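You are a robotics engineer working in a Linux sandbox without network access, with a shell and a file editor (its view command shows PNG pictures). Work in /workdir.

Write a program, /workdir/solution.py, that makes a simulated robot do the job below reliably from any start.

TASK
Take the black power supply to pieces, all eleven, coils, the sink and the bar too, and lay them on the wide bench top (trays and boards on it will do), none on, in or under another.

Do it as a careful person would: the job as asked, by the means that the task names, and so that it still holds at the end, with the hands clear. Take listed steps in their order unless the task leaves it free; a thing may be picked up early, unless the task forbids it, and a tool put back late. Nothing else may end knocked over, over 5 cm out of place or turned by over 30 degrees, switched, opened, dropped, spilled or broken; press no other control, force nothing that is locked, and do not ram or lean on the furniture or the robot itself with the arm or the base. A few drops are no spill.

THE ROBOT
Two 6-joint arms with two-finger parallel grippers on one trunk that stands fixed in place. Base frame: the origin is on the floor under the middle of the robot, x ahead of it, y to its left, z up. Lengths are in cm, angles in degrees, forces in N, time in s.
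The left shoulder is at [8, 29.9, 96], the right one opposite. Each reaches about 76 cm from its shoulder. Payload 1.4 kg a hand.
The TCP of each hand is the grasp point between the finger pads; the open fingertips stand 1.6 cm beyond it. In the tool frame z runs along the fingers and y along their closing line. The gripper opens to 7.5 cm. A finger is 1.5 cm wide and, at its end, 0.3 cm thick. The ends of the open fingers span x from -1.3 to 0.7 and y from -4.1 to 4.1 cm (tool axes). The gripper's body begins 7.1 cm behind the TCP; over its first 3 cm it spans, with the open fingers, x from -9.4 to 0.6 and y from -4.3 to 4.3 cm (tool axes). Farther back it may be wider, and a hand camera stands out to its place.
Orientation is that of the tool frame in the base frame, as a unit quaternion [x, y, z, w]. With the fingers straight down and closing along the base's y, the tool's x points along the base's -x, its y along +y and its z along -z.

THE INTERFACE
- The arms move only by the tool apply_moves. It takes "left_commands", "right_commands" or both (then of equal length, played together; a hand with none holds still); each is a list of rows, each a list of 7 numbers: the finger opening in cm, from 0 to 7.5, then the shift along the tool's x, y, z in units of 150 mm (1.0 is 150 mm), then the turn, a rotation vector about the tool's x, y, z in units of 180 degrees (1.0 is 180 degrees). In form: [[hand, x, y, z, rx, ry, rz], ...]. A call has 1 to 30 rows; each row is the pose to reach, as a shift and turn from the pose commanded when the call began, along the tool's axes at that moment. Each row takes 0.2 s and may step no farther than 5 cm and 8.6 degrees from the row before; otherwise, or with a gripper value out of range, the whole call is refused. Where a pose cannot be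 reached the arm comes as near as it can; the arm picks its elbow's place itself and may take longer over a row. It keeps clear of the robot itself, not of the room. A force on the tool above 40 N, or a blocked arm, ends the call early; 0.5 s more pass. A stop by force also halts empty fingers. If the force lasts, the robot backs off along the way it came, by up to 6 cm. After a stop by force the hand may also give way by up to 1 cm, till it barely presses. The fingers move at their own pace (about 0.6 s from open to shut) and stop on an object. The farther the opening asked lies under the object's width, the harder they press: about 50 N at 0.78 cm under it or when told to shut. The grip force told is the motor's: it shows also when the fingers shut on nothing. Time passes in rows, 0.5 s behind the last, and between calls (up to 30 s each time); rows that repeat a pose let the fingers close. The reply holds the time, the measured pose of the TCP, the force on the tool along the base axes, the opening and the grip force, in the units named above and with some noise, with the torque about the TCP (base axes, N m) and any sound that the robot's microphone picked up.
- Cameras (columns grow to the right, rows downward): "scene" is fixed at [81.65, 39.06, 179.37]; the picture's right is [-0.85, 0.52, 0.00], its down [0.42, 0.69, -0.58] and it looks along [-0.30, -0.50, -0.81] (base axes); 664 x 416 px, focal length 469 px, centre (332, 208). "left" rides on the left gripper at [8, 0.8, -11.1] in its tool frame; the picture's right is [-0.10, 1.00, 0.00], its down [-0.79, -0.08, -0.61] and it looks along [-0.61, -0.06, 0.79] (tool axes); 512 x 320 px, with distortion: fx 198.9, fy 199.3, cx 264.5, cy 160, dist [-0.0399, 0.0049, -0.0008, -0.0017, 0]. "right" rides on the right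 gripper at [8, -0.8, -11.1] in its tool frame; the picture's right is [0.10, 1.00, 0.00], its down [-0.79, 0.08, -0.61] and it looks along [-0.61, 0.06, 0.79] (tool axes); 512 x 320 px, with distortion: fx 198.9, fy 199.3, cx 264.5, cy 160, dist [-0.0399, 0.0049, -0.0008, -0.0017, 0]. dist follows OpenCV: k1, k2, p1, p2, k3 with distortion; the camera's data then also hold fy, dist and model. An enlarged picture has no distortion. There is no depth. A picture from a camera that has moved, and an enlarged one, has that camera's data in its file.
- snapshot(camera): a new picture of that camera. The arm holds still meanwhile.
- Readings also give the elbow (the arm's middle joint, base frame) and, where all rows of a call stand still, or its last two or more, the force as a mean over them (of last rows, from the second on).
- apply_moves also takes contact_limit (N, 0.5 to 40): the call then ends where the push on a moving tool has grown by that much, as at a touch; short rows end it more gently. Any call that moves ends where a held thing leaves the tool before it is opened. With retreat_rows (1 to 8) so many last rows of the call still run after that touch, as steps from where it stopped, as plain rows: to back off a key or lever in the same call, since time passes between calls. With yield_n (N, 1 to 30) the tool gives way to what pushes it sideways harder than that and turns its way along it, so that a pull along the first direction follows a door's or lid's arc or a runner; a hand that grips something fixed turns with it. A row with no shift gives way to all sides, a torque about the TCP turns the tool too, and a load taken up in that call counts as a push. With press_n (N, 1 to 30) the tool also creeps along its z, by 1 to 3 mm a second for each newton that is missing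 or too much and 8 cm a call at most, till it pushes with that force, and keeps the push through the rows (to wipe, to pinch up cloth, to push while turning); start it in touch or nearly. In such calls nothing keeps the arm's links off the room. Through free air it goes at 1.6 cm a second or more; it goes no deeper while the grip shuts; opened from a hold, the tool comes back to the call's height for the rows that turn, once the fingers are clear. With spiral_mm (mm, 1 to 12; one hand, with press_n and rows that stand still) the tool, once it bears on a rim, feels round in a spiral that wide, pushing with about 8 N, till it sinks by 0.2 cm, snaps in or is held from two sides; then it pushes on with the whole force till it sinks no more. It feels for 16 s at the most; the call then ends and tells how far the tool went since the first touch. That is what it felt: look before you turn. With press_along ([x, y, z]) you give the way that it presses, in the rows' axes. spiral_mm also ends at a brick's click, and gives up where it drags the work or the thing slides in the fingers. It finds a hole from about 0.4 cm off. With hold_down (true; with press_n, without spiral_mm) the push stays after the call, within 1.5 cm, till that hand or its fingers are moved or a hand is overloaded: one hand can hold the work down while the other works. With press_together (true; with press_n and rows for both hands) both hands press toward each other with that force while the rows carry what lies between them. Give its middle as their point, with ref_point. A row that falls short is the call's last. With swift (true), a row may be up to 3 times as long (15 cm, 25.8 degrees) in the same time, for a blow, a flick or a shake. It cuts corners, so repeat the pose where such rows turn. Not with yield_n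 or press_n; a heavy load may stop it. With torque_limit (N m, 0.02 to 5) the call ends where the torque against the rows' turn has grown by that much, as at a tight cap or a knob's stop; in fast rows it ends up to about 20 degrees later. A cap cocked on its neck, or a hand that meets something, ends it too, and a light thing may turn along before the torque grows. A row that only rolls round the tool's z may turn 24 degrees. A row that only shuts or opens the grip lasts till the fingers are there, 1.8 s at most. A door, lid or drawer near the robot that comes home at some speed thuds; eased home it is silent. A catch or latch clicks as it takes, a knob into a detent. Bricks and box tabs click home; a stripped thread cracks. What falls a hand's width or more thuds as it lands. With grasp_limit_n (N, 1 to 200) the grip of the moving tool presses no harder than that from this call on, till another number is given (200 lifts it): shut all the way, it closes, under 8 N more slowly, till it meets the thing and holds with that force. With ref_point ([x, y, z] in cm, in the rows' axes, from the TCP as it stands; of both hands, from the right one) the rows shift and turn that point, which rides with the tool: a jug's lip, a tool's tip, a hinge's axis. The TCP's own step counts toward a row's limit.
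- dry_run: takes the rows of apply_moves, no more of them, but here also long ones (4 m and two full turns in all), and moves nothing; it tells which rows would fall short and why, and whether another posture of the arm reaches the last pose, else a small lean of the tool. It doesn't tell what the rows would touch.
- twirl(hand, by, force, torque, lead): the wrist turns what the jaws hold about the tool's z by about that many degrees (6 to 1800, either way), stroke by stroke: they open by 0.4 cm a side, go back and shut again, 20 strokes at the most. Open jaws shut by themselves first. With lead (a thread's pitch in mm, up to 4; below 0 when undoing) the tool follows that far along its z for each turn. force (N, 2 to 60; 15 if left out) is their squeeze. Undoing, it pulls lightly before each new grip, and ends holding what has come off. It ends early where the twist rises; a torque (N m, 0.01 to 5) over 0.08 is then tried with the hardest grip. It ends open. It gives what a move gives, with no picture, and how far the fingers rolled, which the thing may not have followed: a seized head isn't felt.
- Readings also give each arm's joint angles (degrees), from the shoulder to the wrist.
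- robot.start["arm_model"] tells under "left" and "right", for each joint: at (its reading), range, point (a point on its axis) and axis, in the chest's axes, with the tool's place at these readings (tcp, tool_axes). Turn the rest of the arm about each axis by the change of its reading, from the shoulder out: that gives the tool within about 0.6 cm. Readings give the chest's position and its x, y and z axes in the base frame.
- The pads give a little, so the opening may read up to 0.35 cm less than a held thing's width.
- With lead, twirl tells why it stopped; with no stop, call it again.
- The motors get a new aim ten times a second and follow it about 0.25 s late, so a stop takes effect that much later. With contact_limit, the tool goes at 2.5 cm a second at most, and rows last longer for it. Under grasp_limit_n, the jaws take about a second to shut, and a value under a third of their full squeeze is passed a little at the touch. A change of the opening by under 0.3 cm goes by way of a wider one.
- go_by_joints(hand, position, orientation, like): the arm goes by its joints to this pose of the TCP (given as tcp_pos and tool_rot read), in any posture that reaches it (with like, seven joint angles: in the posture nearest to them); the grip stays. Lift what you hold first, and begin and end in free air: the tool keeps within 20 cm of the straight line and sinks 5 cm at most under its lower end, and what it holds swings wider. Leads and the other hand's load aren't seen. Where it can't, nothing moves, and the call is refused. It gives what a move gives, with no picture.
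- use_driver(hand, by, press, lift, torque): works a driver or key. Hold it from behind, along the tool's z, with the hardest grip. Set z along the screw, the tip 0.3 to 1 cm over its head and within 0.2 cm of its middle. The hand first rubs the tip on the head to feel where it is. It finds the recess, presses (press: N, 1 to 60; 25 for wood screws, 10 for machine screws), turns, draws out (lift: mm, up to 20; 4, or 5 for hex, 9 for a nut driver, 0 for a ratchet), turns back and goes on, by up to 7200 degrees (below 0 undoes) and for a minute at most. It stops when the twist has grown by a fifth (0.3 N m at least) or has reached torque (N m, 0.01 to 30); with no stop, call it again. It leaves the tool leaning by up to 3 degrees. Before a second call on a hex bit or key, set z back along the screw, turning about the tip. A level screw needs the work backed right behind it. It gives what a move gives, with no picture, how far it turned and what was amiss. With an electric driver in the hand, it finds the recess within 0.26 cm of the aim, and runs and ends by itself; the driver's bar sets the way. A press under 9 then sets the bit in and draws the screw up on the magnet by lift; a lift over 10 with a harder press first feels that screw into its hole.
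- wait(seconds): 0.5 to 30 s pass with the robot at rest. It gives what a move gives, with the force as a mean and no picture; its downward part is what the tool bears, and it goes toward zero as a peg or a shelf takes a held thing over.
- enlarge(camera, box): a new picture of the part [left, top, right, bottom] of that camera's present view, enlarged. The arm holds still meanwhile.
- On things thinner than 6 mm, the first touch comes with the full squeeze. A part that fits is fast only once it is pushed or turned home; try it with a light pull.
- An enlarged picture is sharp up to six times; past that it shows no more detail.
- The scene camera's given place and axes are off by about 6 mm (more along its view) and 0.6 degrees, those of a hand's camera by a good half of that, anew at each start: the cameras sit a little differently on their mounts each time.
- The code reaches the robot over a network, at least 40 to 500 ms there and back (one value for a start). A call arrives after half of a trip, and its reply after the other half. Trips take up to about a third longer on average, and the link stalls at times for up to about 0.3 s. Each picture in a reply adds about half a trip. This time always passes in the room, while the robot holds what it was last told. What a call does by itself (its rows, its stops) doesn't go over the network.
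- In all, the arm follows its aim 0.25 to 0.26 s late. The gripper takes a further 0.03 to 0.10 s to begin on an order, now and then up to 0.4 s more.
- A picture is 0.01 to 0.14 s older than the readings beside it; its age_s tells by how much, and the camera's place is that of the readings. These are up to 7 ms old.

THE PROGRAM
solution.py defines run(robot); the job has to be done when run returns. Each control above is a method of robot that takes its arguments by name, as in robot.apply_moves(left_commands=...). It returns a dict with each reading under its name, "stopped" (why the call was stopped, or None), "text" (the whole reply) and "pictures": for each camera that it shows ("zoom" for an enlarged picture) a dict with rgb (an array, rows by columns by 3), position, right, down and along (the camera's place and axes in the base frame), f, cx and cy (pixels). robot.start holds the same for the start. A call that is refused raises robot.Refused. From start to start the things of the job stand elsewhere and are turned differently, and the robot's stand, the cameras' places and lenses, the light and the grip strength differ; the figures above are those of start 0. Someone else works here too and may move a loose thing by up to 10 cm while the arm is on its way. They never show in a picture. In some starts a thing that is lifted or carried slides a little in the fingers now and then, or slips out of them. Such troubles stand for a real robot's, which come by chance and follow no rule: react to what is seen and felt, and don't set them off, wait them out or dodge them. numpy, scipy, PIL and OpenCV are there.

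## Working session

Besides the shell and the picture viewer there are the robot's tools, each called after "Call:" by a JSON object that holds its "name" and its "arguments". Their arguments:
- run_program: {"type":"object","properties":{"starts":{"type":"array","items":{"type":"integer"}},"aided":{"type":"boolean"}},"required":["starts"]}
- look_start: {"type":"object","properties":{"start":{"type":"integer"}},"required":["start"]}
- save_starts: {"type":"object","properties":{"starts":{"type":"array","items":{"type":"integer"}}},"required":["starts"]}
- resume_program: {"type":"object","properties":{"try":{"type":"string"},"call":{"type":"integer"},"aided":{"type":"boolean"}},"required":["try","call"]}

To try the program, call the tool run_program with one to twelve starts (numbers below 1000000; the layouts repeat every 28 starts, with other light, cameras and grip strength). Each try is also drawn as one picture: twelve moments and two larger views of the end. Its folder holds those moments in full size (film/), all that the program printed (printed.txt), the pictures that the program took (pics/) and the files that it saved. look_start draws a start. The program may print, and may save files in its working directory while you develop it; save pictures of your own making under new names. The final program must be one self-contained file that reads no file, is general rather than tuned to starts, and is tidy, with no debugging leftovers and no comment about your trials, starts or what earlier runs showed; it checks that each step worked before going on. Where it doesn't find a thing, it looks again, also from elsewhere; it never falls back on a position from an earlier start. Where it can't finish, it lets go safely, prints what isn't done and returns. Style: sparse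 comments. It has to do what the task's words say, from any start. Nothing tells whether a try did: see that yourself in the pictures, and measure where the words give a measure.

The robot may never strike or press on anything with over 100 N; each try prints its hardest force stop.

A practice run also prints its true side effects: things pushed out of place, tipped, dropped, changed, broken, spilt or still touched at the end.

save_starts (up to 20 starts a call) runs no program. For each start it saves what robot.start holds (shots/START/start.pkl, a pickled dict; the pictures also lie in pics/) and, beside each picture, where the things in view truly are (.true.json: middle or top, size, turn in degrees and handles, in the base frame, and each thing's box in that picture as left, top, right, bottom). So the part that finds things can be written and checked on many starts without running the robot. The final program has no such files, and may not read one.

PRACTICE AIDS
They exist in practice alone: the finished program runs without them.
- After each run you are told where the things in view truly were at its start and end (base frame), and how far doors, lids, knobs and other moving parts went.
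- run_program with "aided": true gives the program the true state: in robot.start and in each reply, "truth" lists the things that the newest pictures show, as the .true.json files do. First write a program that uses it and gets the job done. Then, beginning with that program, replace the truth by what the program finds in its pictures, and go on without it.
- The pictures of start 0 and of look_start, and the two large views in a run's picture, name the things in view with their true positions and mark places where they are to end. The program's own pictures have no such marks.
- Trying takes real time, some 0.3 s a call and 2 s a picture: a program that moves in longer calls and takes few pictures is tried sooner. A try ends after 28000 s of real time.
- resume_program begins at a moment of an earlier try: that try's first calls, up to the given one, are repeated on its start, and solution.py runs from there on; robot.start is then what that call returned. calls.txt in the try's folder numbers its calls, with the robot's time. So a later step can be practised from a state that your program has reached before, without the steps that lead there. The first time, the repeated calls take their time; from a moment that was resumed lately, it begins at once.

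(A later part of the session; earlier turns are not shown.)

```bash
cd /workdir && sed -n 1,420p solution.py
```

```text
"""Takes the black power supply to pieces and lays the pieces apart on the bench."""
import itertools

import cv2
import numpy as np
from scipy.ndimage import gaussian_filter, map_coordinates
from scipy.spatial.transform import Rotation

BENCH_Z = 76.0
UP = np.array([0.0, 0.0, 1.0])
LIMITS = np.array([[-148, 173], [-88, 118], [2, 175], [-88, 88], [2, 178], [-118, 118]], float)
UPPER_ARM, FOREARM, WRIST_LINK, ELBOW_BEND = 26.4, 25.223, 7.4, 13.76
WRIST = np.array([-4.4, 0.0, -16.63])
STIFFNESS = np.array([80.0, 80, 80, 40, 15, 10])
FLIP = np.diag([-1.0, 1.0, -1.0])
TIP = np.array([0.0, 0.0, 1.65])
PAD = np.array([0.0, 0.0, 1.0])
FREE_AIR = 88.3


class Trouble(Exception):
    pass


def rot(axis, deg):
    a = np.radians(np.asarray(deg, float))
    i, j = (axis + 1) % 3, (axis + 2) % 3
    m = np.zeros(a.shape + (3, 3))
    m[..., axis, axis] = 1
    m[..., i, i] = m[..., j, j] = np.cos(a)
    m[..., j, i] = np.sin(a)
    m[..., i, j] = -np.sin(a)
    return m


def rz(deg):
    return rot(2, deg)


def from_rv(deg):
    return Rotation.from_rotvec(deg, degrees=True).as_matrix()


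def to_rv(m):
    return Rotation.from_matrix(m).as_rotvec(degrees=True)


def mv(m, v):
    return np.einsum("...ij,...j->...i", m, v)


def tr(m):
    return np.swapaxes(m, -1, -2)


def wrap(deg):
    return (deg + 180) % 360 - 180


def norm(v):
    return np.linalg.norm(v, axis=-1)


def unit(v):
    return v / (norm(v)[..., None] + 1e-9)


def lattice(*spans):
    axes = [np.linspace(a, b, n) for a, b, n in spans]
    return np.stack(np.meshgrid(*axes), -1).reshape(-1, len(axes))


def corners(box):
    return lattice(*[(a, b, 2) for a, b in np.reshape(box, (3, 2))])


def box_axes(box):
    """The edge directions and lengths of a box given by its corners."""
    edges = box[[2, 4, 1]] - box[0]
    return edges / norm(edges)[:, None], norm(edges)


def levelling(box, toward=UP):
    """The least turn that brings the face of the box that looks this way to the top."""
    normals = np.vstack([box_axes(box)[0], -box_axes(box)[0]])
    normal = normals[np.argmax(normals @ toward)]
    pivot = np.cross(normal, UP)
    return from_rv(unit(pivot) * np.degrees(np.arctan2(norm(pivot), normal[2])))


def upright(box):
    """The box as it stands once it has settled on the bench."""
    turn = levelling(box)
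    level = (box - box.mean(0)) @ turn.T
    foot = box.mean(0) - level[:, 2].max() * turn[2]
    return level + [foot[0], foot[1], BENCH_Z + level[:, 2].max()]


def on_bench(box):
    return box[:, 2].min() < BENCH_Z + 0.8


def box_distance(points, boxes):
    """How far each point lies outside the nearest box (below 0: inside)."""
    least = np.full(points.shape[:-1], 99.0)
    for box in boxes:
        axes, size = box_axes(box)
        d = np.abs((points - box.mean(0)) @ axes.T) - size / 2
        least = np.minimum(least, norm(np.maximum(d, 0)) + np.minimum(d.max(-1), 0))
    return least


def clearance(points, boxes):
    return min(points[..., 2].min() - BENCH_Z, box_distance(points, boxes).min())


def hand(yaw, lean=0.0, roll=0.0):
    """Fingers down, camera behind them; lean swings the tips ahead."""
    return rz(yaw) @ rot(1, -np.asarray(lean, float)) @ FLIP @ rz(roll)


def hand_points(opening, step=1.3):
    """Points on the fingers, the gripper's body and the camera, in the tool's frame."""
    points = []
    for h in np.arange(0, 6.6, step / 1.6):
        back = np.interp(h, (0, 5, 6.5), (-0.7, -4.9, -9.4))
        thick = np.interp(h, (0, 2.8, 6.9), (0.3, 0.75, 2.1))
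        for x in np.linspace(back, 0.6, 2 + int(-back / step / 1.5)):
            points += [(x, s * (opening / 2 + t), TIP[2] - h) for s in (-1, 1) for t in (0, thick)]
    return np.vstack([points, lattice((-9.4, 0.6, 6), (-4.3, 4.3, 5), (-7.1, -7.1, 1)),
                      lattice((6.8, 10.3, 3), (-2.1, 2.1, 3), (-13.8, -10, 2))])


OPEN_HAND = hand_points(7.5, 4)


def lowest(p, R):
    return p[..., 2] + (R[..., 2, :] @ OPEN_HAND.T).min(-1)


def forward(q, sign):
    turn = rz(-sign * q[..., 0])
    a = np.radians(np.stack([q[..., 1], q[..., 1] + q[..., 2] - ELBOW_BEND, q[..., 1:4].sum(-1)], -1))
    links = np.array([UPPER_ARM, FOREARM, WRIST_LINK])
    wrist = turn[..., 0] * (2 + np.sin(a) @ links)[..., None] + UP * (np.cos(a) @ links)[..., None]
    R = (turn @ rot(1, q[..., 1:4].sum(-1) - 180) @ rot(0, sign * (q[..., 4] - 90))
         @ rz(sign * q[..., 5]) @ FLIP)
    return wrist + [6, 30 * sign, 96] - R @ WRIST, R


def inverse(p, R, sign):
    """Joint angles, and how many degrees they keep from their limits (below 0: out of reach)."""
    w = p + R @ WRIST - [6, 30 * sign, 96]
    azimuth = np.degrees(np.arctan2(w[..., 1], w[..., 0]))
    m = rz(-azimuth) @ R @ FLIP
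    pitch = np.degrees(np.arctan2(m[..., 0, 2], m[..., 2, 2]))
    tilt = np.degrees(np.arcsin(np.clip(-m[..., 1, 2], -1, 1)))
    roll = np.degrees(np.arctan2(m[..., 1, 0], m[..., 1, 1]))
    r = norm(w[..., :2]) - 2 + WRIST_LINK * np.sin(np.radians(pitch))
    h = w[..., 2] + WRIST_LINK * np.cos(np.radians(pitch))
    cos = (r * r + h * h - UPPER_ARM ** 2 - FOREARM ** 2) / (2 * UPPER_ARM * FOREARM)
    bend = np.arccos(np.clip(cos, -1, 1))
    q1 = np.degrees(np.arctan2(r, h) - np.arctan2(FOREARM * np.sin(bend), UPPER_ARM + FOREARM * np.cos(bend)))
    q2 = np.degrees(bend) + ELBOW_BEND
    q = np.stack([-sign * azimuth, q1, q2, pitch + 180 - q1 - q2, 90 + sign * tilt, sign * roll], -1)
    margin = np.minimum(q - LIMITS[:, 0], LIMITS[:, 1] - q).min(-1)
    return q, np.minimum(margin, np.where(cos < 1, np.degrees(bend), 100 * (1 - cos)) - 22)


def braced(p, R, sign, force, most_give=6.2):
    """The pose to command so that the soft arm, held at p, R, pushes with this force."""
    q = inverse(p, R, sign)[0]
    p0, R0 = forward(q, sign)
    levers = (forward(q + 0.1 * np.eye(6), sign)[0] - p0) / np.radians(0.1) / 100
    give = np.degrees(levers @ force / STIFFNESS)
    p1, R1 = forward(q + give / max(1, np.abs(give).max() / most_give), sign)
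    return p + p1 - p0, R1 @ R0.T @ R


class Camera:
    """A picture and the pose it was taken from: x_camera = R (x - c)."""

    def __init__(self, pic, R=None, c=None):
        self.pic = pic
        self.f = pic["f"]
        self.centre = np.array([pic["cx"], pic["cy"]]) - 0.5
        if R is None:
            u, _, v = np.linalg.svd(np.array([pic["right"], pic["down"], pic["along"]]))
            R, c = u @ v, np.array(pic["position"], float)
        self.R, self.c = R, c

    def project(self, x):
        v = (np.asarray(x) - self.c) @ self.R.T
        return self.f * v[..., :2] / np.maximum(v[..., 2:], 0.5) + self.centre

    def ray(self, u):
        d = (np.asarray(u, float) - self.centre) / self.f
        return np.concatenate([d, np.ones(d.shape[:-1] + (1,))], -1) @ self.R

    def hit(self, u, z):
        d = self.ray(u)
        return self.c + d * (z - self.c[2]) / d[..., 2:]

    def into(self, R, t):
        return Camera(self.pic, self.R @ R, R.T @ (self.c - t))

    def inside(self, u, border=0):
        h, w = self.pic["rgb"].shape[:2]
        return ((u >= border) & (u <= [w - 1 - border, h - 1 - border])).all(-1)

    def flatten(self, image, z, x0, y0, nx, ny, step):
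        """The image as it lies on the level plane z; columns run along x, rows along y."""
        x, y = np.meshgrid(x0 + step * np.arange(nx), y0 + step * np.arange(ny))
        u = self.project(np.dstack([x, y, np.full_like(x, z)])).astype(np.float32)
        return cv2.remap(image, u[..., 0], u[..., 1], cv2.INTER_LINEAR), self.inside(u)


# Errors of one arm: joint zeros, shift and turn of its base, turn of its camera,
# and a shift and turn that hold only near the present posture.
ARM_SPREAD = np.array([1.2, 1.2, 1.2, 3.5, 2.0, 2.0] + [1.2] * 3 + [0.6] * 3 + [0.4] * 3
                      + [0.1] * 3 + [0.2] * 3)
FINGER_TIP = np.array([0.55, 0.0, 1.68])


class Filter:
    """Kalman filter over both arms' errors and the supply's x, y and yaw."""

    def __init__(self):
        self.x = np.zeros(45)
        self.P = np.diag(np.r_[ARM_SPREAD, ARM_SPREAD, 3, 3, 10] ** 2)

    @property
    def supply(self):
        return rz(self.x[44]), np.array([self.x[42], self.x[43], BENCH_Z])

    def loosen_supply(self, cm, deg):
        self.P[42:, 42:] += np.diag([cm, cm, deg]) ** 2

    def forget_local(self, arm, travel):
        k = np.arange(15, 21) + arm.first
        keep = np.exp(-travel / 15)
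        self.x[k] *= keep
        self.P[k] *= keep
        self.P[:, k] *= keep
        self.P[k, k] += (1 - keep ** 2) * ARM_SPREAD[15:] ** 2

    def predict(self, arm, pic, x=None):
        """The camera in the supply's frame, and its Jacobian (shift in cm, turn in degrees)."""
        xs = (self.x if x is None else x) + np.vstack([np.zeros(45), 0.01 * np.eye(45)])
        R, c = arm.camera_pose(pic, xs[:, arm.first:arm.first + 21])
        turn = rz(xs[:, 44])
        c = mv(tr(turn), c - np.c_[xs[:, 42:44], np.full(46, BENCH_Z)])
        R = R @ turn
        return Camera(pic, R[0], c[0]), np.c_[c[1:] - c[0], to_rv(tr(R[1:]) @ R[0])].T / 0.01

    def surprise(self, arm, seen, noise):
        cam, J = self.predict(arm, seen.pic)
        e = np.r_[seen.c - cam.c, to_rv(seen.R.T @ cam.R)]
        return e @ np.linalg.solve(J @ self.P @ J.T + noise, e)

    def update(self, arm, seen, noise):
        x = self.x
        for _ in range(3):
            cam, J = self.predict(arm, seen.pic, x)
            e = np.r_[seen.c - cam.c, to_rv(seen.R.T @ cam.R)] + J @ (x - self.x)
            gain = self.P @ J.T @ np.linalg.inv(J @ self.P @ J.T + noise)
            x = self.x + gain @ e
        self.x = x
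        self.P = self.P - gain @ J @ self.P
        self.P = (self.P + self.P.T) / 2


class Arm:
    """One arm, moved in true bench coordinates through the filter's model of its errors."""

    def __init__(self, robot, name, belief):
        self.robot, self.name, self.belief = robot, name, belief
        self.sign = s = 1 if name == "left" else -1
        self.first = 0 if s > 0 else 21
        self.reply = robot.start
        self.cmd = self.read()
        self.opening = 7.5
        self.adrift = False
        self.load = self.other = None
        self.cam_at = np.array([8.04, 0.78 * s, -11.07])
        u, _, v = np.linalg.svd([[-0.0972 * s, 0.9953, 0], [-0.787, -0.077 * s, -0.612],
                                 [-0.6091, -0.0593 * s, 0.7909]])
        self.cam_axes = u @ v
        self.tip_seen = self.cam_axes @ (FINGER_TIP - self.cam_at)

    def get(self, key):
        return np.array(self.reply[self.name + "_" + key], float)

    def read(self):
        return self.get("tcp_pos"), Rotation.from_quat(self.get("tool_rot")).as_matrix()

    @property
    def errors(self):
        return self.belief.x[self.first:self.first + 21]

    @property
    def width(self):
        return float(self.get("grip_width"))

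    def true(self, p, R, e=None):
        e = self.errors if e is None else e
        q = inverse(p, R, self.sign)[0]
        p0, R0 = forward(q, self.sign)
        p1, R1 = forward(q + e[..., :6], self.sign)
        base, turn = np.array([6, 30 * self.sign, 96]), from_rv(e[..., 9:12])
        p = mv(turn, p1 + p - p0 - base) + base + e[..., 6:9] + e[..., 15:18]
        return p, from_rv(e[..., 18:21]) @ turn @ R1 @ tr(R0) @ R

    def to_read(self, p, R):
        rp, rR = p, R
        for _ in range(4):
            tp, tR = self.true(rp, rR)
            rp, rR = rp + p - tp, from_rv(to_rv(R @ tr(tR) @ rR))
        return rp, rR

    def pose(self):
        return self.true(*self.read())

    def aim(self):
        return self.true(*self.cmd)

    def margin(self, p, R):
        return inverse(*self.to_read(p, R), self.sign)[1]

    def mounted(self, p, R, e=None):
        e = self.errors if e is None else e
        axes = self.cam_axes @ from_rv(e[..., 12:15])
        return axes @ tr(R), p + mv(R, FINGER_TIP - mv(tr(axes), self.tip_seen))

    def tool_in(self, pic, e=None):
        cam = Camera(pic)
        R = cam.R.T @ self.cam_axes
        return self.true(cam.c - R @ self.cam_at, R, e)

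    def camera_pose(self, pic, e=None):
        return self.mounted(*self.tool_in(pic, e), e)

    def pixels(self, points, p, R):
        """Where points would lie in the whole picture, were the hand at p, R."""
        axes, c = self.mounted(p, R)
        v = (points - c[..., None, :]) @ tr(axes)
        return 199 * v[..., :2] / np.maximum(v[..., 2:], 0.5) + [264.5, 160]

    def enlarge(self, box):
        box = [int(round(v)) for v in box]
        return self.robot.enlarge(camera=self.name, box=box)["pictures"]["zoom"]

    def photo(self, points, border=8):
        u = np.clip(self.pixels(np.asarray(points, float), *self.pose()), 0, [512, 320])
        low, high = u.min(0) - border, u.max(0) + border
        half = np.clip(((high - low) / [3.2, 2]).max(), 27, 160) * np.array([1.6, 1])
        middle = np.clip((low + high) / 2, half, [512, 320] - half)
        pic = self.enlarge(np.r_[middle - half, middle + half])
        return Camera(pic, *self.camera_pose(pic))

    def bearing(self, p):
        return np.degrees(np.arctan2(p[..., 1] - 30 * self.sign, p[..., 0] - 6))

    def leaned(self, p, R):
        """R, leaned away from the shoulder as far as it takes to reach p."""
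        axis = -rz(self.bearing(p))[:, 1]
        options = from_rv(np.arange(0, 41, 2)[:, None] * axis) @ R
        margins = self.margin(np.tile(p, (len(options), 1)), options)
        return options[np.argmax(margins >= min(3, margins.max()))]

    def viewpoint(self, target, distance, swing=0, tilt=10):
        """A pose that shows the target clear of the fingers, from as steeply above as can be reached."""
        tilts, turn = np.arange(tilt, 71, 3), self.bearing(target) + swing
        R = hand(turn, tilts - 16)
        p = target + distance * (rz(turn) @ rot(1, -tilts))[..., 2] - R @ self.cam_at
        p[:, 2] += np.maximum(FREE_AIR + 1 - lowest(p, R), 0)
        margins = self.margin(p, R)
        if margins.max() < 8 and abs(swing) > 10:
            return self.viewpoint(target, distance, swing * 0.75, tilt)
        best = np.argmax(margins >= min(8, margins.max()))
        return p[best], R[best]

    def play(self, ps, Rs, opening=None, **options):
        """Runs poses given as readings; returns why it stopped early, or None."""
        q, margin = inverse(ps, Rs, self.sign)
        if margin.min() < min(-14, inverse(*self.cmd, self.sign)[1] - 1):
            raise Trouble(f"the {self.name} arm cannot reach there")
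        (p0, R0), (p1, R1) = forward(q, self.sign), forward(np.clip(q, *(LIMITS + [0.7, -0.7]).T), self.sign)
        ps, Rs = ps + p1 - p0, R1 @ tr(R0) @ Rs
        if opening is not None:
            self.opening = float(np.clip(opening, 0, 7.5))
        for i in range(0, len(ps), 30):
            p0, R0 = self.cmd
            p, R = ps[i:i + 30], Rs[i:i + 30]
            rows = np.c_[np.full(len(p), self.opening), (p - p0) @ R0 / 15, to_rv(R0.T @ R) / 180]
            self.reply = self.robot.apply_moves(**{self.name + "_commands": rows.tolist()}, **options)
            self.cmd = p[-1], R[-1]
            self.belief.forget_local(self, norm(p[-1] - p0) + norm(to_rv(R0.T @ R[-1])) / 5)
            stop = self.reply["stopped"]
            if "row's line" in self.reply["text"]:
                line = np.linspace(np.vstack([p0, p[:-1]]), p, 10).reshape(-1, 3)
                k = np.argmin(norm(line - self.read()[0]))
                self.cmd, self.adrift = (line[k], R[k % len(p)]), True
            elif stop or "out of reach" in self.reply["text"] and norm(self.read()[0] - p[-1]) > 3:
                self.cmd, self.adrift = self.read(), True
                stop = stop or "out of reach"
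            elif "out of reach" in self.reply["text"]:
                self.adrift = True
            if stop:
                if self.other.name + " hand" in stop:
                    self.other.reply, self.other.adrift = self.reply, True
                    self.other.cmd = self.other.read()
                return stop
        return None

    def move(self, way, opening=None, step=2.5, turn=8.0, hold=0, **options):
        """Straight lines through the true poses in way; a third item sets that leg's step."""
        p0, R0 = self.cmd
        ps, Rs = [], []
        for leg in way:
```

Call:
{"name": "run_program", "arguments": {"starts": [200,201,202,203,204,205,206,207,208,209,210,211], "aided": false}}

```text
start 200: the program ran to its end; ended at 664 s after 362 calls; force stops 0; side effects: none; picture: runs/031_start200/film.png
truly, at the start (base frame, cm): wide bench top top [45.0, -12.0, 76.0], turned -90.0 degrees; black supply chassis middle [34.6, 15.9, 80.1], turned -77.0 degrees; dusty supply fan middle [28.6, 17.6, 80.2], turned -77.0 degrees; black supply hood middle [34.6, 15.9, 81.4], turned -77.0 degrees; brass hood screw middle [39.5, 22.2, 84.9], turned -77.0 degrees; brass hood screw middle [29.7, 9.7, 84.9], turned -77.0 degrees; dust brush middle [55.0, 23.0, 76.8], turned -86.0 degrees; thumb screw middle [59.2, 5.0, 84.9], turned -90.0 degrees; scrap scale tare button middle [55.4, 41.0, 77.9], slid to -0.0 (shut 0.0, open 0.2); mended supply connector middle [62.5, 31.0, 76.5], turned 0.0 degrees; sleeved loom middle [63.9, 24.6, 76.8]; start bridge middle [62.5, 33.0, 76.5], turned 0.0 degrees; sponge middle [64.4, 12.9, 77.6]; supply hood middle [65.0, 0.0, 80.4], turned -90.0 degrees; dead supply board middle [64.5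, 0.0, 79.2], turned -90.0 degrees; pliers middle [60.4, -22.8, 76.8], turned -15.0 degrees
truly, at the end (base frame, cm): wide bench top top [45.0, -12.0, 76.0], turned -90.0 degrees; black supply chassis middle [42.9, 3.4, 80.1], turned -97.0 degrees; supply circuit board middle [34.2, 17.1, 77.9], turned -137.0 degrees; comb heat sink middle [34.2, 44.6, 78.4], turned -98.0 degrees; dusty supply fan middle [43.1, 43.6, 80.0], turned -28.0 degrees; leaved steel core middle [34.0, 38.7, 78.5], turned -68.0 degrees; black supply hood middle [36.9, -55.3, 81.1], turned -179.0 degrees; brass hood screw middle [44.0, 48.7, 77.1], turned 45.0 degrees; brass hood screw middle [38.0, 48.8, 77.1], turned -168.0 degrees; copper coil middle [55.2, -36.0, 77.8], turned -125.0 degrees; choke core middle [55.5, -34.7, 77.8], turned -125.0 degrees; copper coil middle [56.6, -33.9, 77.8], turned -125.0 degrees; copper coil middle [56.5, -42.9, 77.8], turned -70.0 degrees; choke core middle [56.5, -44.2, 77.8], turned -70.0 degrees; copper coil middle [57.3, -45.2, 77.8], turned -70.0 degrees; steel yoke middle [59.4, -43.1, 77.8], turned -70.0 degrees
truly, parts that move: scrap scale tare button slides from 0 (shut) to 2 (open) mm: -0 at the start, -0 to -0 on the way, -0 at the end; supply rocker switch turns from -11 (shut) to 11 (open) degrees: -11 at the start, -11 to -11 on the way, -11 at the end
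Done.

start 201: the program ran to its end; ended at 745 s after 371 calls; force stops 0; side effects: none; picture: runs/031_start201/film.png
truly, at the start (base frame, cm): wide bench top top [50.0, -12.0, 76.0], turned -90.0 degrees; black supply chassis middle [40.2, 12.9, 80.1], turned -94.0 degrees; dusty supply fan middle [34.9, 16.3, 80.2], turned -94.0 degrees; black supply hood middle [40.2, 12.9, 81.4], turned -94.0 degrees; brass hood screw middle [46.7, 17.4, 84.9], turned -94.0 degrees; brass hood screw middle [33.6, 8.4, 84.9], turned -94.0 degrees; dust brush middle [60.0, 23.0, 76.8], turned -86.0 degrees; thumb screw middle [64.2, 5.0, 84.9], turned -90.0 degrees
truly, at the end (base frame, cm): wide bench top top [50.0, -12.0, 76.0], turned -90.0 degrees; black supply chassis middle [41.0, 3.6, 80.1], turned -99.0 degrees; supply circuit board middle [39.9, 19.7, 77.9], turned -40.0 degrees; comb heat sink middle [41.0, 42.6, 78.4], turned -61.0 degrees; dusty supply fan middle [36.9, 48.3, 80.0], turned 0.0 degrees; leaved steel core middle [40.9, 36.8, 78.5], turned -10.0 degrees; taped choke coil middle [47.1, 37.3, 77.8], turned -20.0 degrees; leaved steel bar middle [48.0, 42.8, 76.6], turned -10.0 degrees; black supply hood middle [42.0, -56.6, 81.1], turned 179.0 degrees; brass hood screw middle [48.6, 48.6, 77.1], turned -20.0 degrees; brass hood screw middle [44.5, 47.8, 77.1], turned 170.0 degrees; copper coil middle [60.2, -36.0, 77.8], turned -125.0 degrees; choke core middle [60.5, -34.7, 77.8], turned -125.0 degrees; scrap scale tare button middle [60.4, 41.0, 77.9], slid to -0.0 (shut 0.0, open 0.2); choke core middle [61.5, -44.2, 77.8], turned -70.0 degrees; copper coil middle [61.5, -42.9, 77.8], turned -70.0 degrees
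truly, parts that move: scrap scale tare button slides from 0 (shut) to 2 (open) mm: -0 at the start, -0 to -0 on the way, -0 at the end; supply rocker switch turns from -11 (shut) to 11 (open) degrees: -11 at the start, -11 to -11 on the way, -11 at the end; supply fan wheel turns from 0 (shut) to 360 (open) degrees: 0 at the start, 0 to 0 on the way, 0 at the end
Done.

start 202: the program ran to its end; ended at 655 s after 371 calls; force stops 0; side effects: none; picture: runs/031_start202/film.png
truly, at the start (base frame, cm): wide bench top top [50.0, -7.0, 76.0], turned -90.0 degrees; black supply chassis middle [47.5, 5.8, 80.1], turned -73.0 degrees; dusty supply fan middle [41.4, 7.0, 80.2], turned -73.0 degrees; black supply hood middle [47.5, 5.8, 81.4], turned -73.0 degrees; brass hood screw middle [52.0, 12.4, 84.9], turned -73.0 degrees; brass hood screw middle [43.1, -0.8, 84.9], turned -73.0 degrees; choke core middle [60.6, -29.7, 77.8], turned -125.0 degrees; copper coil middle [60.2, -31.0, 77.8], turned -125.0 degrees; scrap scale tare button middle [60.4, 46.0, 77.9], slid to -0.0 (shut 0.0, open 0.2); copper coil middle [61.6, -28.9, 77.8], turned -125.0 degrees; pliers middle [65.4, -17.8, 76.8], turned -15.0 degrees; steel yoke middle [63.1, -31.5, 77.8], turned -125.0 degrees; copper coil middle [61.5, -37.9, 77.8], turned -70.0 degrees; dust brush middle [60.0, 28.0, 76.8], turned -86.0 degrees
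truly, at the end (base frame, cm): wide bench top top [50.0, -7.0, 76.0], turned -90.0 degrees; black supply chassis middle [42.7, 3.4, 80.1], turned -96.0 degrees; supply circuit board middle [39.9, 20.1, 77.9], turned -37.0 degrees; comb heat sink middle [52.8, 50.9, 78.4], turned 3.0 degrees; dusty supply fan middle [40.2, 47.4, 80.0], turned -28.0 degrees; leaved steel core middle [38.2, 41.8, 78.5], turned -27.0 degrees; taped choke coil middle [45.3, 40.4, 77.8], turned -27.0 degrees; taped choke coil middle [49.9, 37.0, 77.8], turned -37.0 degrees; leaved steel bar middle [51.9, 43.8, 76.6], turned -7.0 degrees; black supply hood middle [41.0, -57.0, 81.1], turned -177.0 degrees; brass hood screw middle [42.8, 52.0, 77.1], turned 73.0 degrees; brass hood screw middle [47.5, 49.3, 77.1], turned -178.0 degrees; copper coil middle [60.2, -31.0, 77.8], turned -125.0 degrees; scrap scale tare button middle [60.4, 46.0, 77.9], slid to -0.0 (shut 0.0, open 0.2); choke core middle [61.5, -39.2, 77.8], turned -70.0 degrees; choke core middle [60.6, -29.7, 77.8], turned -125.0 degrees
truly, parts that move: scrap scale tare button slides from 0 (shut) to 2 (open) mm: -0 at the start, -0 to -0 on the way, -0 at the end; supply fan wheel turns from 0 (shut) to 360 (open) degrees: 0 at the start, 0 to 0 on the way, 0 at the end; supply rocker switch turns from -11 (shut) to 11 (open) degrees: -11 at the start, -11 to -11 on the way, -11 at the end
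Done.

start 203: the program ran to its end; ended at 608 s after 375 calls; force stops 0; side effects: none; picture: runs/031_start203/film.png
truly, at the start (base frame, cm): black supply chassis middle [40.8, 10.0, 80.1], turned -77.0 degrees; dusty supply fan middle [34.8, 11.7, 80.2], turned -77.0 degrees; black supply hood middle [40.8, 10.0, 81.4], turned -77.0 degrees; brass hood screw middle [45.7, 16.3, 84.9], turned -77.0 degrees; brass hood screw middle [35.9, 3.8, 84.9], turned -77.0 degrees; thumb screw middle [59.2, 20.0, 84.9], turned -90.0 degrees; choke core middle [55.6, -19.7, 77.8], turned -125.0 degrees; copper coil middle [55.2, -21.0, 77.8], turned -125.0 degrees; copper coil middle [56.6, -18.9, 77.8], turned -125.0 degrees; dust brush middle [55.0, 38.0, 76.8], turned -86.0 degrees; pliers middle [60.4, -7.8, 76.8], turned -15.0 degrees; copper coil middle [56.5, -27.9, 77.8], turned -70.0 degrees; supply hood middle [65.0, 15.0, 80.4], turned -90.0 degrees; choke core middle [56.5, -29.2, 77.8], turned -70.0 degrees; sponge middle [64.0, 27.0, 77.6]; copper coil middle [57.3, -30.2, 77.8], turned -70.0 degrees
truly, at the end (base frame, cm): wide bench top top [45.0, 3.0, 76.0], turned -90.0 degrees; black supply chassis middle [41.1, 2.7, 80.1], turned -100.0 degrees; supply circuit board middle [35.3, 20.1, 77.9], turned -40.0 degrees; leaved steel core middle [44.2, 42.9, 78.5], turned -21.0 degrees; black supply hood middle [39.1, -49.2, 81.1], turned -161.0 degrees; brass hood screw middle [37.9, 57.7, 77.1], turned 27.0 degrees; brass hood screw middle [36.7, 34.6, 76.7], turned 163.0 degrees; dust brush middle [55.0, 38.0, 76.8], turned -86.0 degrees; choke core middle [56.5, -29.2, 77.8], turned -70.0 degrees; copper coil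 middle [56.5, -27.9, 77.8], turned -70.0 degrees; copper coil middle [57.3, -30.2, 77.8], turned -70.0 degrees; copper coil middle [55.2, -21.0, 77.8], turned -125.0 degrees; hard disk middle [60.0, -40.5, 77.3], turned -84.0 degrees; steel yoke middle [59.4, -28.1, 77.8], turned -70.0 degrees; thumb screw middle [59.2, 20.0, 84.9], turned -90.0 degrees; choke core middle [55.6, -19.7, 77.8], turned -125.0 degrees
truly, parts that move: scrap scale tare button slides from 0 (shut) to 2 (open) mm: -0 at the start, -0 to -0 on the way, -0 at the end; supply rocker switch turns from -11 (shut) to 11 (open) degrees: -11 at the start, -11 to -11 on the way, -11 at the end; supply fan wheel turns from 0 (shut) to 360 (open) degrees: 0 at the start, 0 to 0 on the way, 0 at the end
near screw: it slipped
Done.

start 204: the program ran to its end; ended at 764 s after 406 calls; force stops 0; side effects: none; picture: runs/031_start204/film.png
truly, at the start (base frame, cm): wide bench top top [60.0, -2.0, 76.0], turned -90.0 degrees; black supply chassis middle [50.9, 13.9, 80.1], turned -40.0 degrees; dusty supply fan middle [45.0, 11.6, 80.2], turned -40.0 degrees; black supply hood middle [50.9, 13.9, 81.4], turned -40.0 degrees; brass hood screw middle [51.0, 21.8, 84.9], turned -40.0 degrees; brass hood screw middle [50.7, 5.9, 84.9], turned -40.0 degrees
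truly, at the end (base frame, cm): wide bench top top [60.0, -2.0, 76.0], turned -90.0 degrees; black supply chassis middle [47.2, 3.2, 80.1], turned -98.0 degrees; supply circuit board middle [44.3, 21.2, 77.9], turned -88.0 degrees; comb heat sink middle [60.0, 47.0, 78.4], turned -39.0 degrees; black supply hood middle [51.5, -52.9, 81.1], turned -180.0 degrees; brass hood screw middle [57.1, 50.1, 77.1], turned 9.0 degrees
truly, parts that move: supply rocker switch turns from -11 (shut) to 11 (open) degrees: -11 at the start, -11 to -11 on the way, -11 at the end; supply fan wheel turns from 0 (shut) to 360 (open) degrees: 0 at the start, 0 to 0 on the way, 0 at the end; scrap scale tare button slides from 0 (shut) to 2 (open) mm: -0 at the start, -0 to -0 on the way, -0 at the end
Done.

start 205: the program ran to its end; ended at 762 s after 384 calls; force stops 0; side effects: none; picture: runs/031_start205/film.png
truly, at the start (base frame, cm): wide bench top top [60.0, -2.0, 76.0], turned -90.0 degrees; black supply chassis middle [52.4, 22.4, 80.1], turned -116.0 degrees; dusty supply fan middle [48.8, 27.5, 80.2], turned -116.0 degrees; black supply hood middle [52.4, 22.4, 81.4], turned -116.0 degrees; brass hood screw middle [60.2, 24.1, 84.9], turned -116.0 degrees; brass hood screw middle [44.7, 20.7, 84.9], turned -116.0 degrees; dust brush middle [70.0, 33.0, 76.8], turned -86.0 degrees; thumb screw middle [74.2, 15.0, 84.9], turned -90.0 degrees
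truly, at the end (base frame, cm): wide bench top top [60.0, -2.0, 76.0], turned -90.0 degrees; black supply chassis middle [47.5, 4.6, 80.1], turned -97.0 degrees; supply circuit board middle [44.5, 21.8, 77.9], turned -88.0 degrees; comb heat sink middle [60.3, 49.9, 78.4], turned -49.0 degrees; dusty supply fan middle [47.1, 58.4, 80.0], turned -9.0 degrees; leaved steel core middle [55.5, 46.6, 78.5], turned -49.0 degrees; black supply hood middle [51.1, -49.0, 81.1], turned 180.0 degrees; brass hood screw middle [55.7, 52.7, 77.1], turned -4.0 degrees; brass hood screw middle [49.5, 53.7, 77.1], turned 180.0 degrees
truly, parts that move: scrap scale tare button slides from 0 (shut) to 2 (open) mm: -0 at the start, -0 to -0 on the way, -0 at the end; supply rocker switch turns from -11 (shut) to 11 (open) degrees: -11 at the start, -11 to -11 on the way, -11 at the end; supply fan wheel turns from 0 (shut) to 360 (open) degrees: 0 at the start, 0 to 0 on the way, 0 at the end
Done.

start 206: the program ran to its end; ended at 610 s after 357 calls; force stops 1, the hardest at 40 N; side effects: none; picture: runs/031_start206/film.png
truly, at the start (base frame, cm): wide bench top top [50.0, 3.0, 76.0], turned -90.0 degrees; black supply chassis middle [39.7, 1.1, 80.1], turned -64.0 degrees; dusty supply fan middle [33.4, 1.4, 80.2], turned -64.0 degrees; black supply hood middle [39.7, 1.1, 81.4], turned -64.0 degrees; brass hood screw middle [43.1, 8.3, 84.9], turned -64.0 degrees; brass hood screw middle [36.3, -6.1, 84.9], turned -64.0 degrees; thumb screw middle [64.2, 20.0, 84.9], turned -90.0 degrees; choke core middle [60.6, -19.7, 77.8], turned -125.0 degrees; copper coil middle [60.2, -21.0, 77.8], turned -125.0 degrees; copper coil middle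 [61.6, -18.9, 77.8], turned -125.0 degrees; copper coil middle [61.5, -27.9, 77.8], turned -70.0 degrees; choke core middle [61.5, -29.2, 77.8], turned -70.0 degrees; steel yoke middle [63.1, -21.5, 77.8], turned -125.0 degrees; copper coil middle [62.3, -30.2, 77.8], turned -70.0 degrees; supply hood middle [70.0, 15.0, 80.4], turned -90.0 degrees; steel yoke middle [64.4, -28.1, 77.8], turned -70.0 degrees
truly, at the end (base frame, cm): wide bench top top [50.0, 3.0, 76.0], turned -90.0 degrees; black supply chassis middle [40.4, 2.5, 80.1], turned -96.0 degrees; supply circuit board middle [36.4, 20.9, 77.9], turned -86.0 degrees; black supply hood middle [43.3, -49.1, 81.1], turned -168.0 degrees; brass hood screw middle [42.5, 51.5, 77.1], turned 24.0 degrees; brass hood screw middle [43.4, 57.4, 77.1], turned -167.0 degrees; dust brush middle [60.0, 38.0, 76.8], turned -86.0 degrees; choke core middle [61.5, -29.2, 77.8], turned -70.0 degrees; copper coil middle [61.5, -27.9, 77.8], turned -70.0 degrees; copper coil middle [62.3, -30.2, 77.8], turned -70.0 degrees; copper coil middle [60.2, -21.0, 77.8], turned -125.0 degrees; choke core middle [60.6, -19.7, 77.8], turned -125.0 degrees; hard disk middle [65.0, -40.5, 77.3], turned -84.0 degrees; thumb screw middle [64.2, 20.0, 84.9], turned -90.0 degrees; steel yoke middle [64.4, -28.1, 77.8], turned -70.0 degrees; scrap scale tare button middle [60.4, 56.0, 77.9], slid to -0.0 (shut 0.0, open 0.2)
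truly, parts that move: scrap scale tare button slides from 0 (shut) to 2 (open) mm: -0 at the start, -0 to -0 on the way, -0 at the end; supply rocker switch turns from -11 (shut) to 11 (open) degrees: -11 at the start, -11 to -11 on the way, -11 at the end
Done.

start 207: the program ran to its end; ended at 871 s after 479 calls; force stops 0; side effects: none; picture: runs/031_start207/film.png
truly, at the start (base frame, cm): wide bench top top [50.0, -2.0, 76.0], turned -90.0 degrees; black supply chassis middle [44.5, 23.5, 80.1], turned -94.0 degrees; dusty supply fan middle [39.2, 26.8, 80.2], turned -94.0 degrees; black supply hood middle [44.5, 23.5, 81.4], turned -94.0 degrees; brass hood screw middle [51.0, 28.1, 84.9], turned -94.0 degrees; brass hood screw middle [38.0, 18.9, 84.9], turned -94.0 degrees; dust brush middle [60.0, 33.0, 76.8], turned -86.0 degrees; thumb screw middle [64.2, 15.0, 84.9], turned -90.0 degrees
truly, at the end (base frame, cm): wide bench top top [50.0, -2.0, 76.0], turned -90.0 degrees; black supply chassis middle [43.0, 4.2, 80.1], turned -95.0 degrees; supply circuit board middle [45.0, 4.0, 78.7], turned -95.0 degrees; comb heat sink middle [44.6, -0.2, 79.4], turned -95.0 degrees; dusty supply fan middle [38.4, 24.0, 77.2], turned -69.0 degrees; leaved steel core middle [39.0, 0.2, 78.8], turned -95.0 degrees; taped choke coil middle [39.1, 1.5, 79.3], turned -95.0 degrees; taped choke coil middle [38.9, -1.0, 79.3], turned -95.0 degrees; leaved steel bar middle [39.0, 0.2, 81.9], turned -95.0 degrees; black supply hood middle [40.7, -51.0, 81.1], turned 180.0 degrees; brass hood screw middle [38.0, 57.1, 77.1], turned 81.0 degrees; brass hood screw middle [36.9, 52.3, 77.1], turned -171.0 degrees; choke core middle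 [61.5, -34.2, 77.8], turned -70.0 degrees; copper coil middle [61.5, -32.9, 77.8], turned -70.0 degrees; copper coil middle [62.3, -35.2, 77.8], turned -70.0 degrees; copper coil middle [60.2, -26.0, 77.8], turned -125.0 degrees
truly, parts that move: scrap scale tare button slides from 0 (shut) to 2 (open) mm: -0 at the start, -0 to -0 on the way, -0 at the end; supply rocker switch turns from -11 (shut) to 11 (open) degrees: -11 at the start, -11 to -11 on the way, -11 at the end
fan: it slipped
bar: the supply is not held down
bar: the supply is not held down
bar: the supply is not held down
bar: the supply is not held down
bar: the supply is not held down
bar: the supply is not held down
bar: the supply is not held down
bar: the supply is not held down
bar: the supply is not held down
bar: the supply is not held down
Not done: bar, sink, coils, second coil, core, board

start 208: the program ran to its end; ended at 656 s after 372 calls; force stops 0; side effects: none; picture: runs/031_start208/film.png
truly, at the start (base frame, cm): wide bench top top [55.0, -2.0, 76.0], turned -90.0 degrees; black supply chassis middle [49.9, 18.1, 80.1], turned -29.0 degrees; supply circuit board middle [50.9, 19.8, 78.7], turned -29.0 degrees; dusty supply fan middle [44.6, 14.7, 80.2], turned -29.0 degrees; black supply hood middle [49.9, 18.1, 81.4], turned -29.0 degrees; brass hood screw middle [48.6, 25.9, 84.9], turned -29.0 degrees; brass hood screw middle [51.3, 10.2, 84.9], turned -29.0 degrees
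truly, at the end (base frame, cm): wide bench top top [55.0, -2.0, 76.0], turned -90.0 degrees; black supply chassis middle [43.3, 3.7, 80.1], turned -96.0 degrees; supply circuit board middle [39.8, 21.8, 77.9], turned -86.0 degrees; black supply hood middle [46.1, -53.6, 81.1], turned -178.0 degrees; brass hood screw middle [45.9, 54.5, 77.1], turned 0.0 degrees; brass hood screw middle [40.8, 55.5, 77.1], turned -168.0 degrees; dust brush middle [65.0, 33.0, 76.8], turned -86.0 degrees; choke core middle [66.5, -34.2, 77.8], turned -70.0 degrees; copper coil middle [66.5, -32.9, 77.8], turned -70.0 degrees; copper coil middle [65.2, -26.0, 77.8], turned -125.0 degrees
truly, parts that move: scrap scale tare button slides from 0 (shut) to 2 (open) mm: -0 at the start, -0 to -0 on the way, -0 at the end; supply rocker switch turns from -11 (shut) to 11 (open) degrees: -11 at the start, -11 to -11 on the way, -11 at the end
Done.

start 209: the program ran to its end; ended at 645 s after 366 calls; force stops 0; side effects: none; picture: runs/031_start209/film.png
truly, at the start (base frame, cm): wide bench top top [55.0, -2.0, 76.0], turned -90.0 degrees; black supply chassis middle [46.1, 5.3, 80.1], turned -69.0 degrees; dusty supply fan middle [39.9, 6.2, 80.2], turned -69.0 degrees; black supply hood middle [46.1, 5.3, 81.4], turned -69.0 degrees; brass hood screw middle [50.2, 12.2, 84.9], turned -69.0 degrees; brass hood screw middle [42.1, -1.5, 84.9], turned -69.0 degrees; choke core middle [65.6, -24.7, 77.8], turned -125.0 degrees; copper coil middle [65.2, -26.0, 77.8], turned -125.0 degrees; copper coil middle [66.6, -23.9, 77.8], turned -125.0 degrees; pliers middle [70.4, -12.8, 76.8], turned -15.0 degrees; steel yoke middle [68.1, -26.5, 77.8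], turned -125.0 degrees
truly, at the end (base frame, cm): wide bench top top [55.0, -2.0, 76.0], turned -90.0 degrees; black supply chassis middle [43.1, 4.5, 80.1], turned -96.0 degrees; supply circuit board middle [42.2, 22.0, 77.9], turned -87.0 degrees; dusty supply fan middle [54.5, 44.7, 80.0], turned -27.0 degrees; leaved steel core middle [53.4, 38.0, 78.5], turned -16.0 degrees; taped choke coil middle [46.9, 41.1, 77.8], turned -26.0 degrees; black supply hood middle [49.4, -53.3, 81.1], turned -168.0 degrees; brass hood screw middle [47.5, 56.9, 77.1], turned 0.0 degrees; brass hood screw middle [48.4, 51.7, 77.1], turned -179.0 degrees; choke core middle [66.5, -34.2, 77.8], turned -70.0 degrees; dust brush middle [65.0, 33.0, 76.8], turned -86.0 degrees; copper coil middle [66.5, -32.9, 77.8], turned -70.0 degrees; copper coil middle [65.2, -26.0, 77.8], turned -125.0 degrees; copper coil middle [67.3, -35.2, 77.8], turned -70.0 degrees; choke core middle [65.6, -24.7, 77.8], turned -125.0 degrees
truly, parts that move: scrap scale tare button slides from 0 (shut) to 2 (open) mm: -0 at the start, -0 to -0 on the way, -0 at the end; supply fan wheel turns from 0 (shut) to 360 (open) degrees: 0 at the start, 0 to 0 on the way, 0 at the end; supply rocker switch turns from -11 (shut) to 11 (open) degrees: -11 at the start, -11 to -11 on the way, -11 at the end
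Done.

start 210: the program ran to its end; ended at 1016 s after 600 calls; force stops 0; side effects: none; picture: runs/031_start210/film.png
truly, at the start (base frame, cm): black supply chassis middle [46.4, -1.6, 80.1], turned -89.0 degrees; dusty supply fan middle [40.8, 1.3, 80.2], turned -89.0 degrees; black supply hood middle [46.4, -1.6, 81.4], turned -89.0 degrees; brass hood screw middle [52.5, 3.5, 84.9], turned -89.0 degrees; brass hood screw middle [40.2, -6.7, 84.9], turned -89.0 degrees; scrap scale tare button middle [65.4, 46.0, 77.9], slid to -0.0 (shut 0.0, open 0.2); choke core middle [65.6, -29.7, 77.8], turned -125.0 degrees; copper coil middle [65.2, -31.0, 77.8], turned -125.0 degrees
truly, at the end (base frame, cm): wide bench top top [55.0, -7.0, 76.0], turned -90.0 degrees; black supply chassis middle [43.1, 0.7, 80.1], turned -105.0 degrees; supply circuit board middle [45.0, 0.2, 78.7], turned -105.0 degrees; comb heat sink middle [45.0, 42.4, 78.4], turned -27.0 degrees; dusty supply fan middle [54.2, 41.2, 80.0], turned -28.0 degrees; leaved steel core middle [59.2, 28.2, 78.5], turned 150.0 degrees; taped choke coil middle [48.6, 37.3, 77.8], turned -27.0 degrees; taped choke coil middle [55.7, 34.9, 77.8], turned -97.0 degrees; leaved steel bar middle [51.1, 52.3, 76.6], turned -18.0 degrees; black supply hood middle [47.3, -52.2, 81.1], turned -177.0 degrees; brass hood screw middle [52.7, 47.1, 77.1], turned -46.0 degrees; choke core middle [66.5, -39.2, 77.8], turned -70.0 degrees; copper coil middle [65.2, -31.0, 77.8], turned -125.0 degrees; copper coil middle [66.5, -37.9, 77.8], turned -70.0 degrees; choke core middle [65.6, -29.7, 77.8], turned -125.0 degrees; copper coil middle [67.3, -40.2, 77.8], turned -70.0 degrees
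truly, parts that move: scrap scale tare button slides from 0 (shut) to 2 (open) mm: -0 at the start, -0 to -0 on the way, -0 at the end; supply fan wheel turns from 0 (shut) to 360 (open) degrees: 0 at the start, 0 to 0 on the way, 0 at the end; supply rocker switch turns from -11 (shut) to 11 (open) degrees: -11 at the start, -11 to -11 on the way, -11 at the end
core: it slipped
board: the supply is not held down
board: the supply is not held down
board: the supply is not held down
board: the supply is not held down
board: the supply is not held down
board: the supply is not held down
board: the supply is not held down
board: the supply is not held down
board: the supply is not held down
board: the supply is not held down
Not done: board

start 211: the program ran to its end; ended at 776 s after 385 calls; force stops 0; side effects: none; picture: runs/031_start211/film.png
truly, at the start (base frame, cm): wide bench top top [60.0, -7.0, 76.0], turned -90.0 degrees; black supply chassis middle [48.3, -0.8, 80.1], turned -83.0 degrees; dusty supply fan middle [42.4, 1.5, 80.2], turned -83.0 degrees; black supply hood middle [48.3, -0.8, 81.4], turned -83.0 degrees; brass hood screw middle [53.8, 4.9, 84.9], turned -83.0 degrees; brass hood screw middle [42.7, -6.5, 84.9], turned -83.0 degrees
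truly, at the end (base frame, cm): wide bench top top [60.0, -7.0, 76.0], turned -90.0 degrees; black supply chassis middle [47.7, 1.7, 80.1], turned -96.0 degrees; supply circuit board middle [46.1, 19.1, 77.9], turned -97.0 degrees; comb heat sink middle [63.3, 40.0, 78.4], turned -87.0 degrees; dusty supply fan middle [55.2, 44.5, 80.0], turned -17.0 degrees; leaved steel core middle [60.0, 29.0, 78.5], turned -57.0 degrees; taped choke coil middle [51.1, 34.2, 77.8], turned -26.0 degrees; leaved steel bar middle [58.0, 36.0, 76.6], turned -17.0 degrees; black supply hood middle [51.4, -51.0, 81.1], turned -177.0 degrees; brass hood screw middle [56.5, 50.4, 77.1], turned -26.0 degrees; brass hood screw middle [51.3, 50.6, 77.1], turned 52.0 degrees
truly, parts that move: scrap scale tare button slides from 0 (shut) to 2 (open) mm: -0 at the start, -0 to -0 on the way, -0 at the end; supply rocker switch turns from -11 (shut) to 11 (open) degrees: -11 at the start, -11 to -11 on the way, -11 at the end; supply fan wheel turns from 0 (shut) to 360 (open) degrees: 0 at the start, 0 to 0 on the way, 0 at the end
Done.
```

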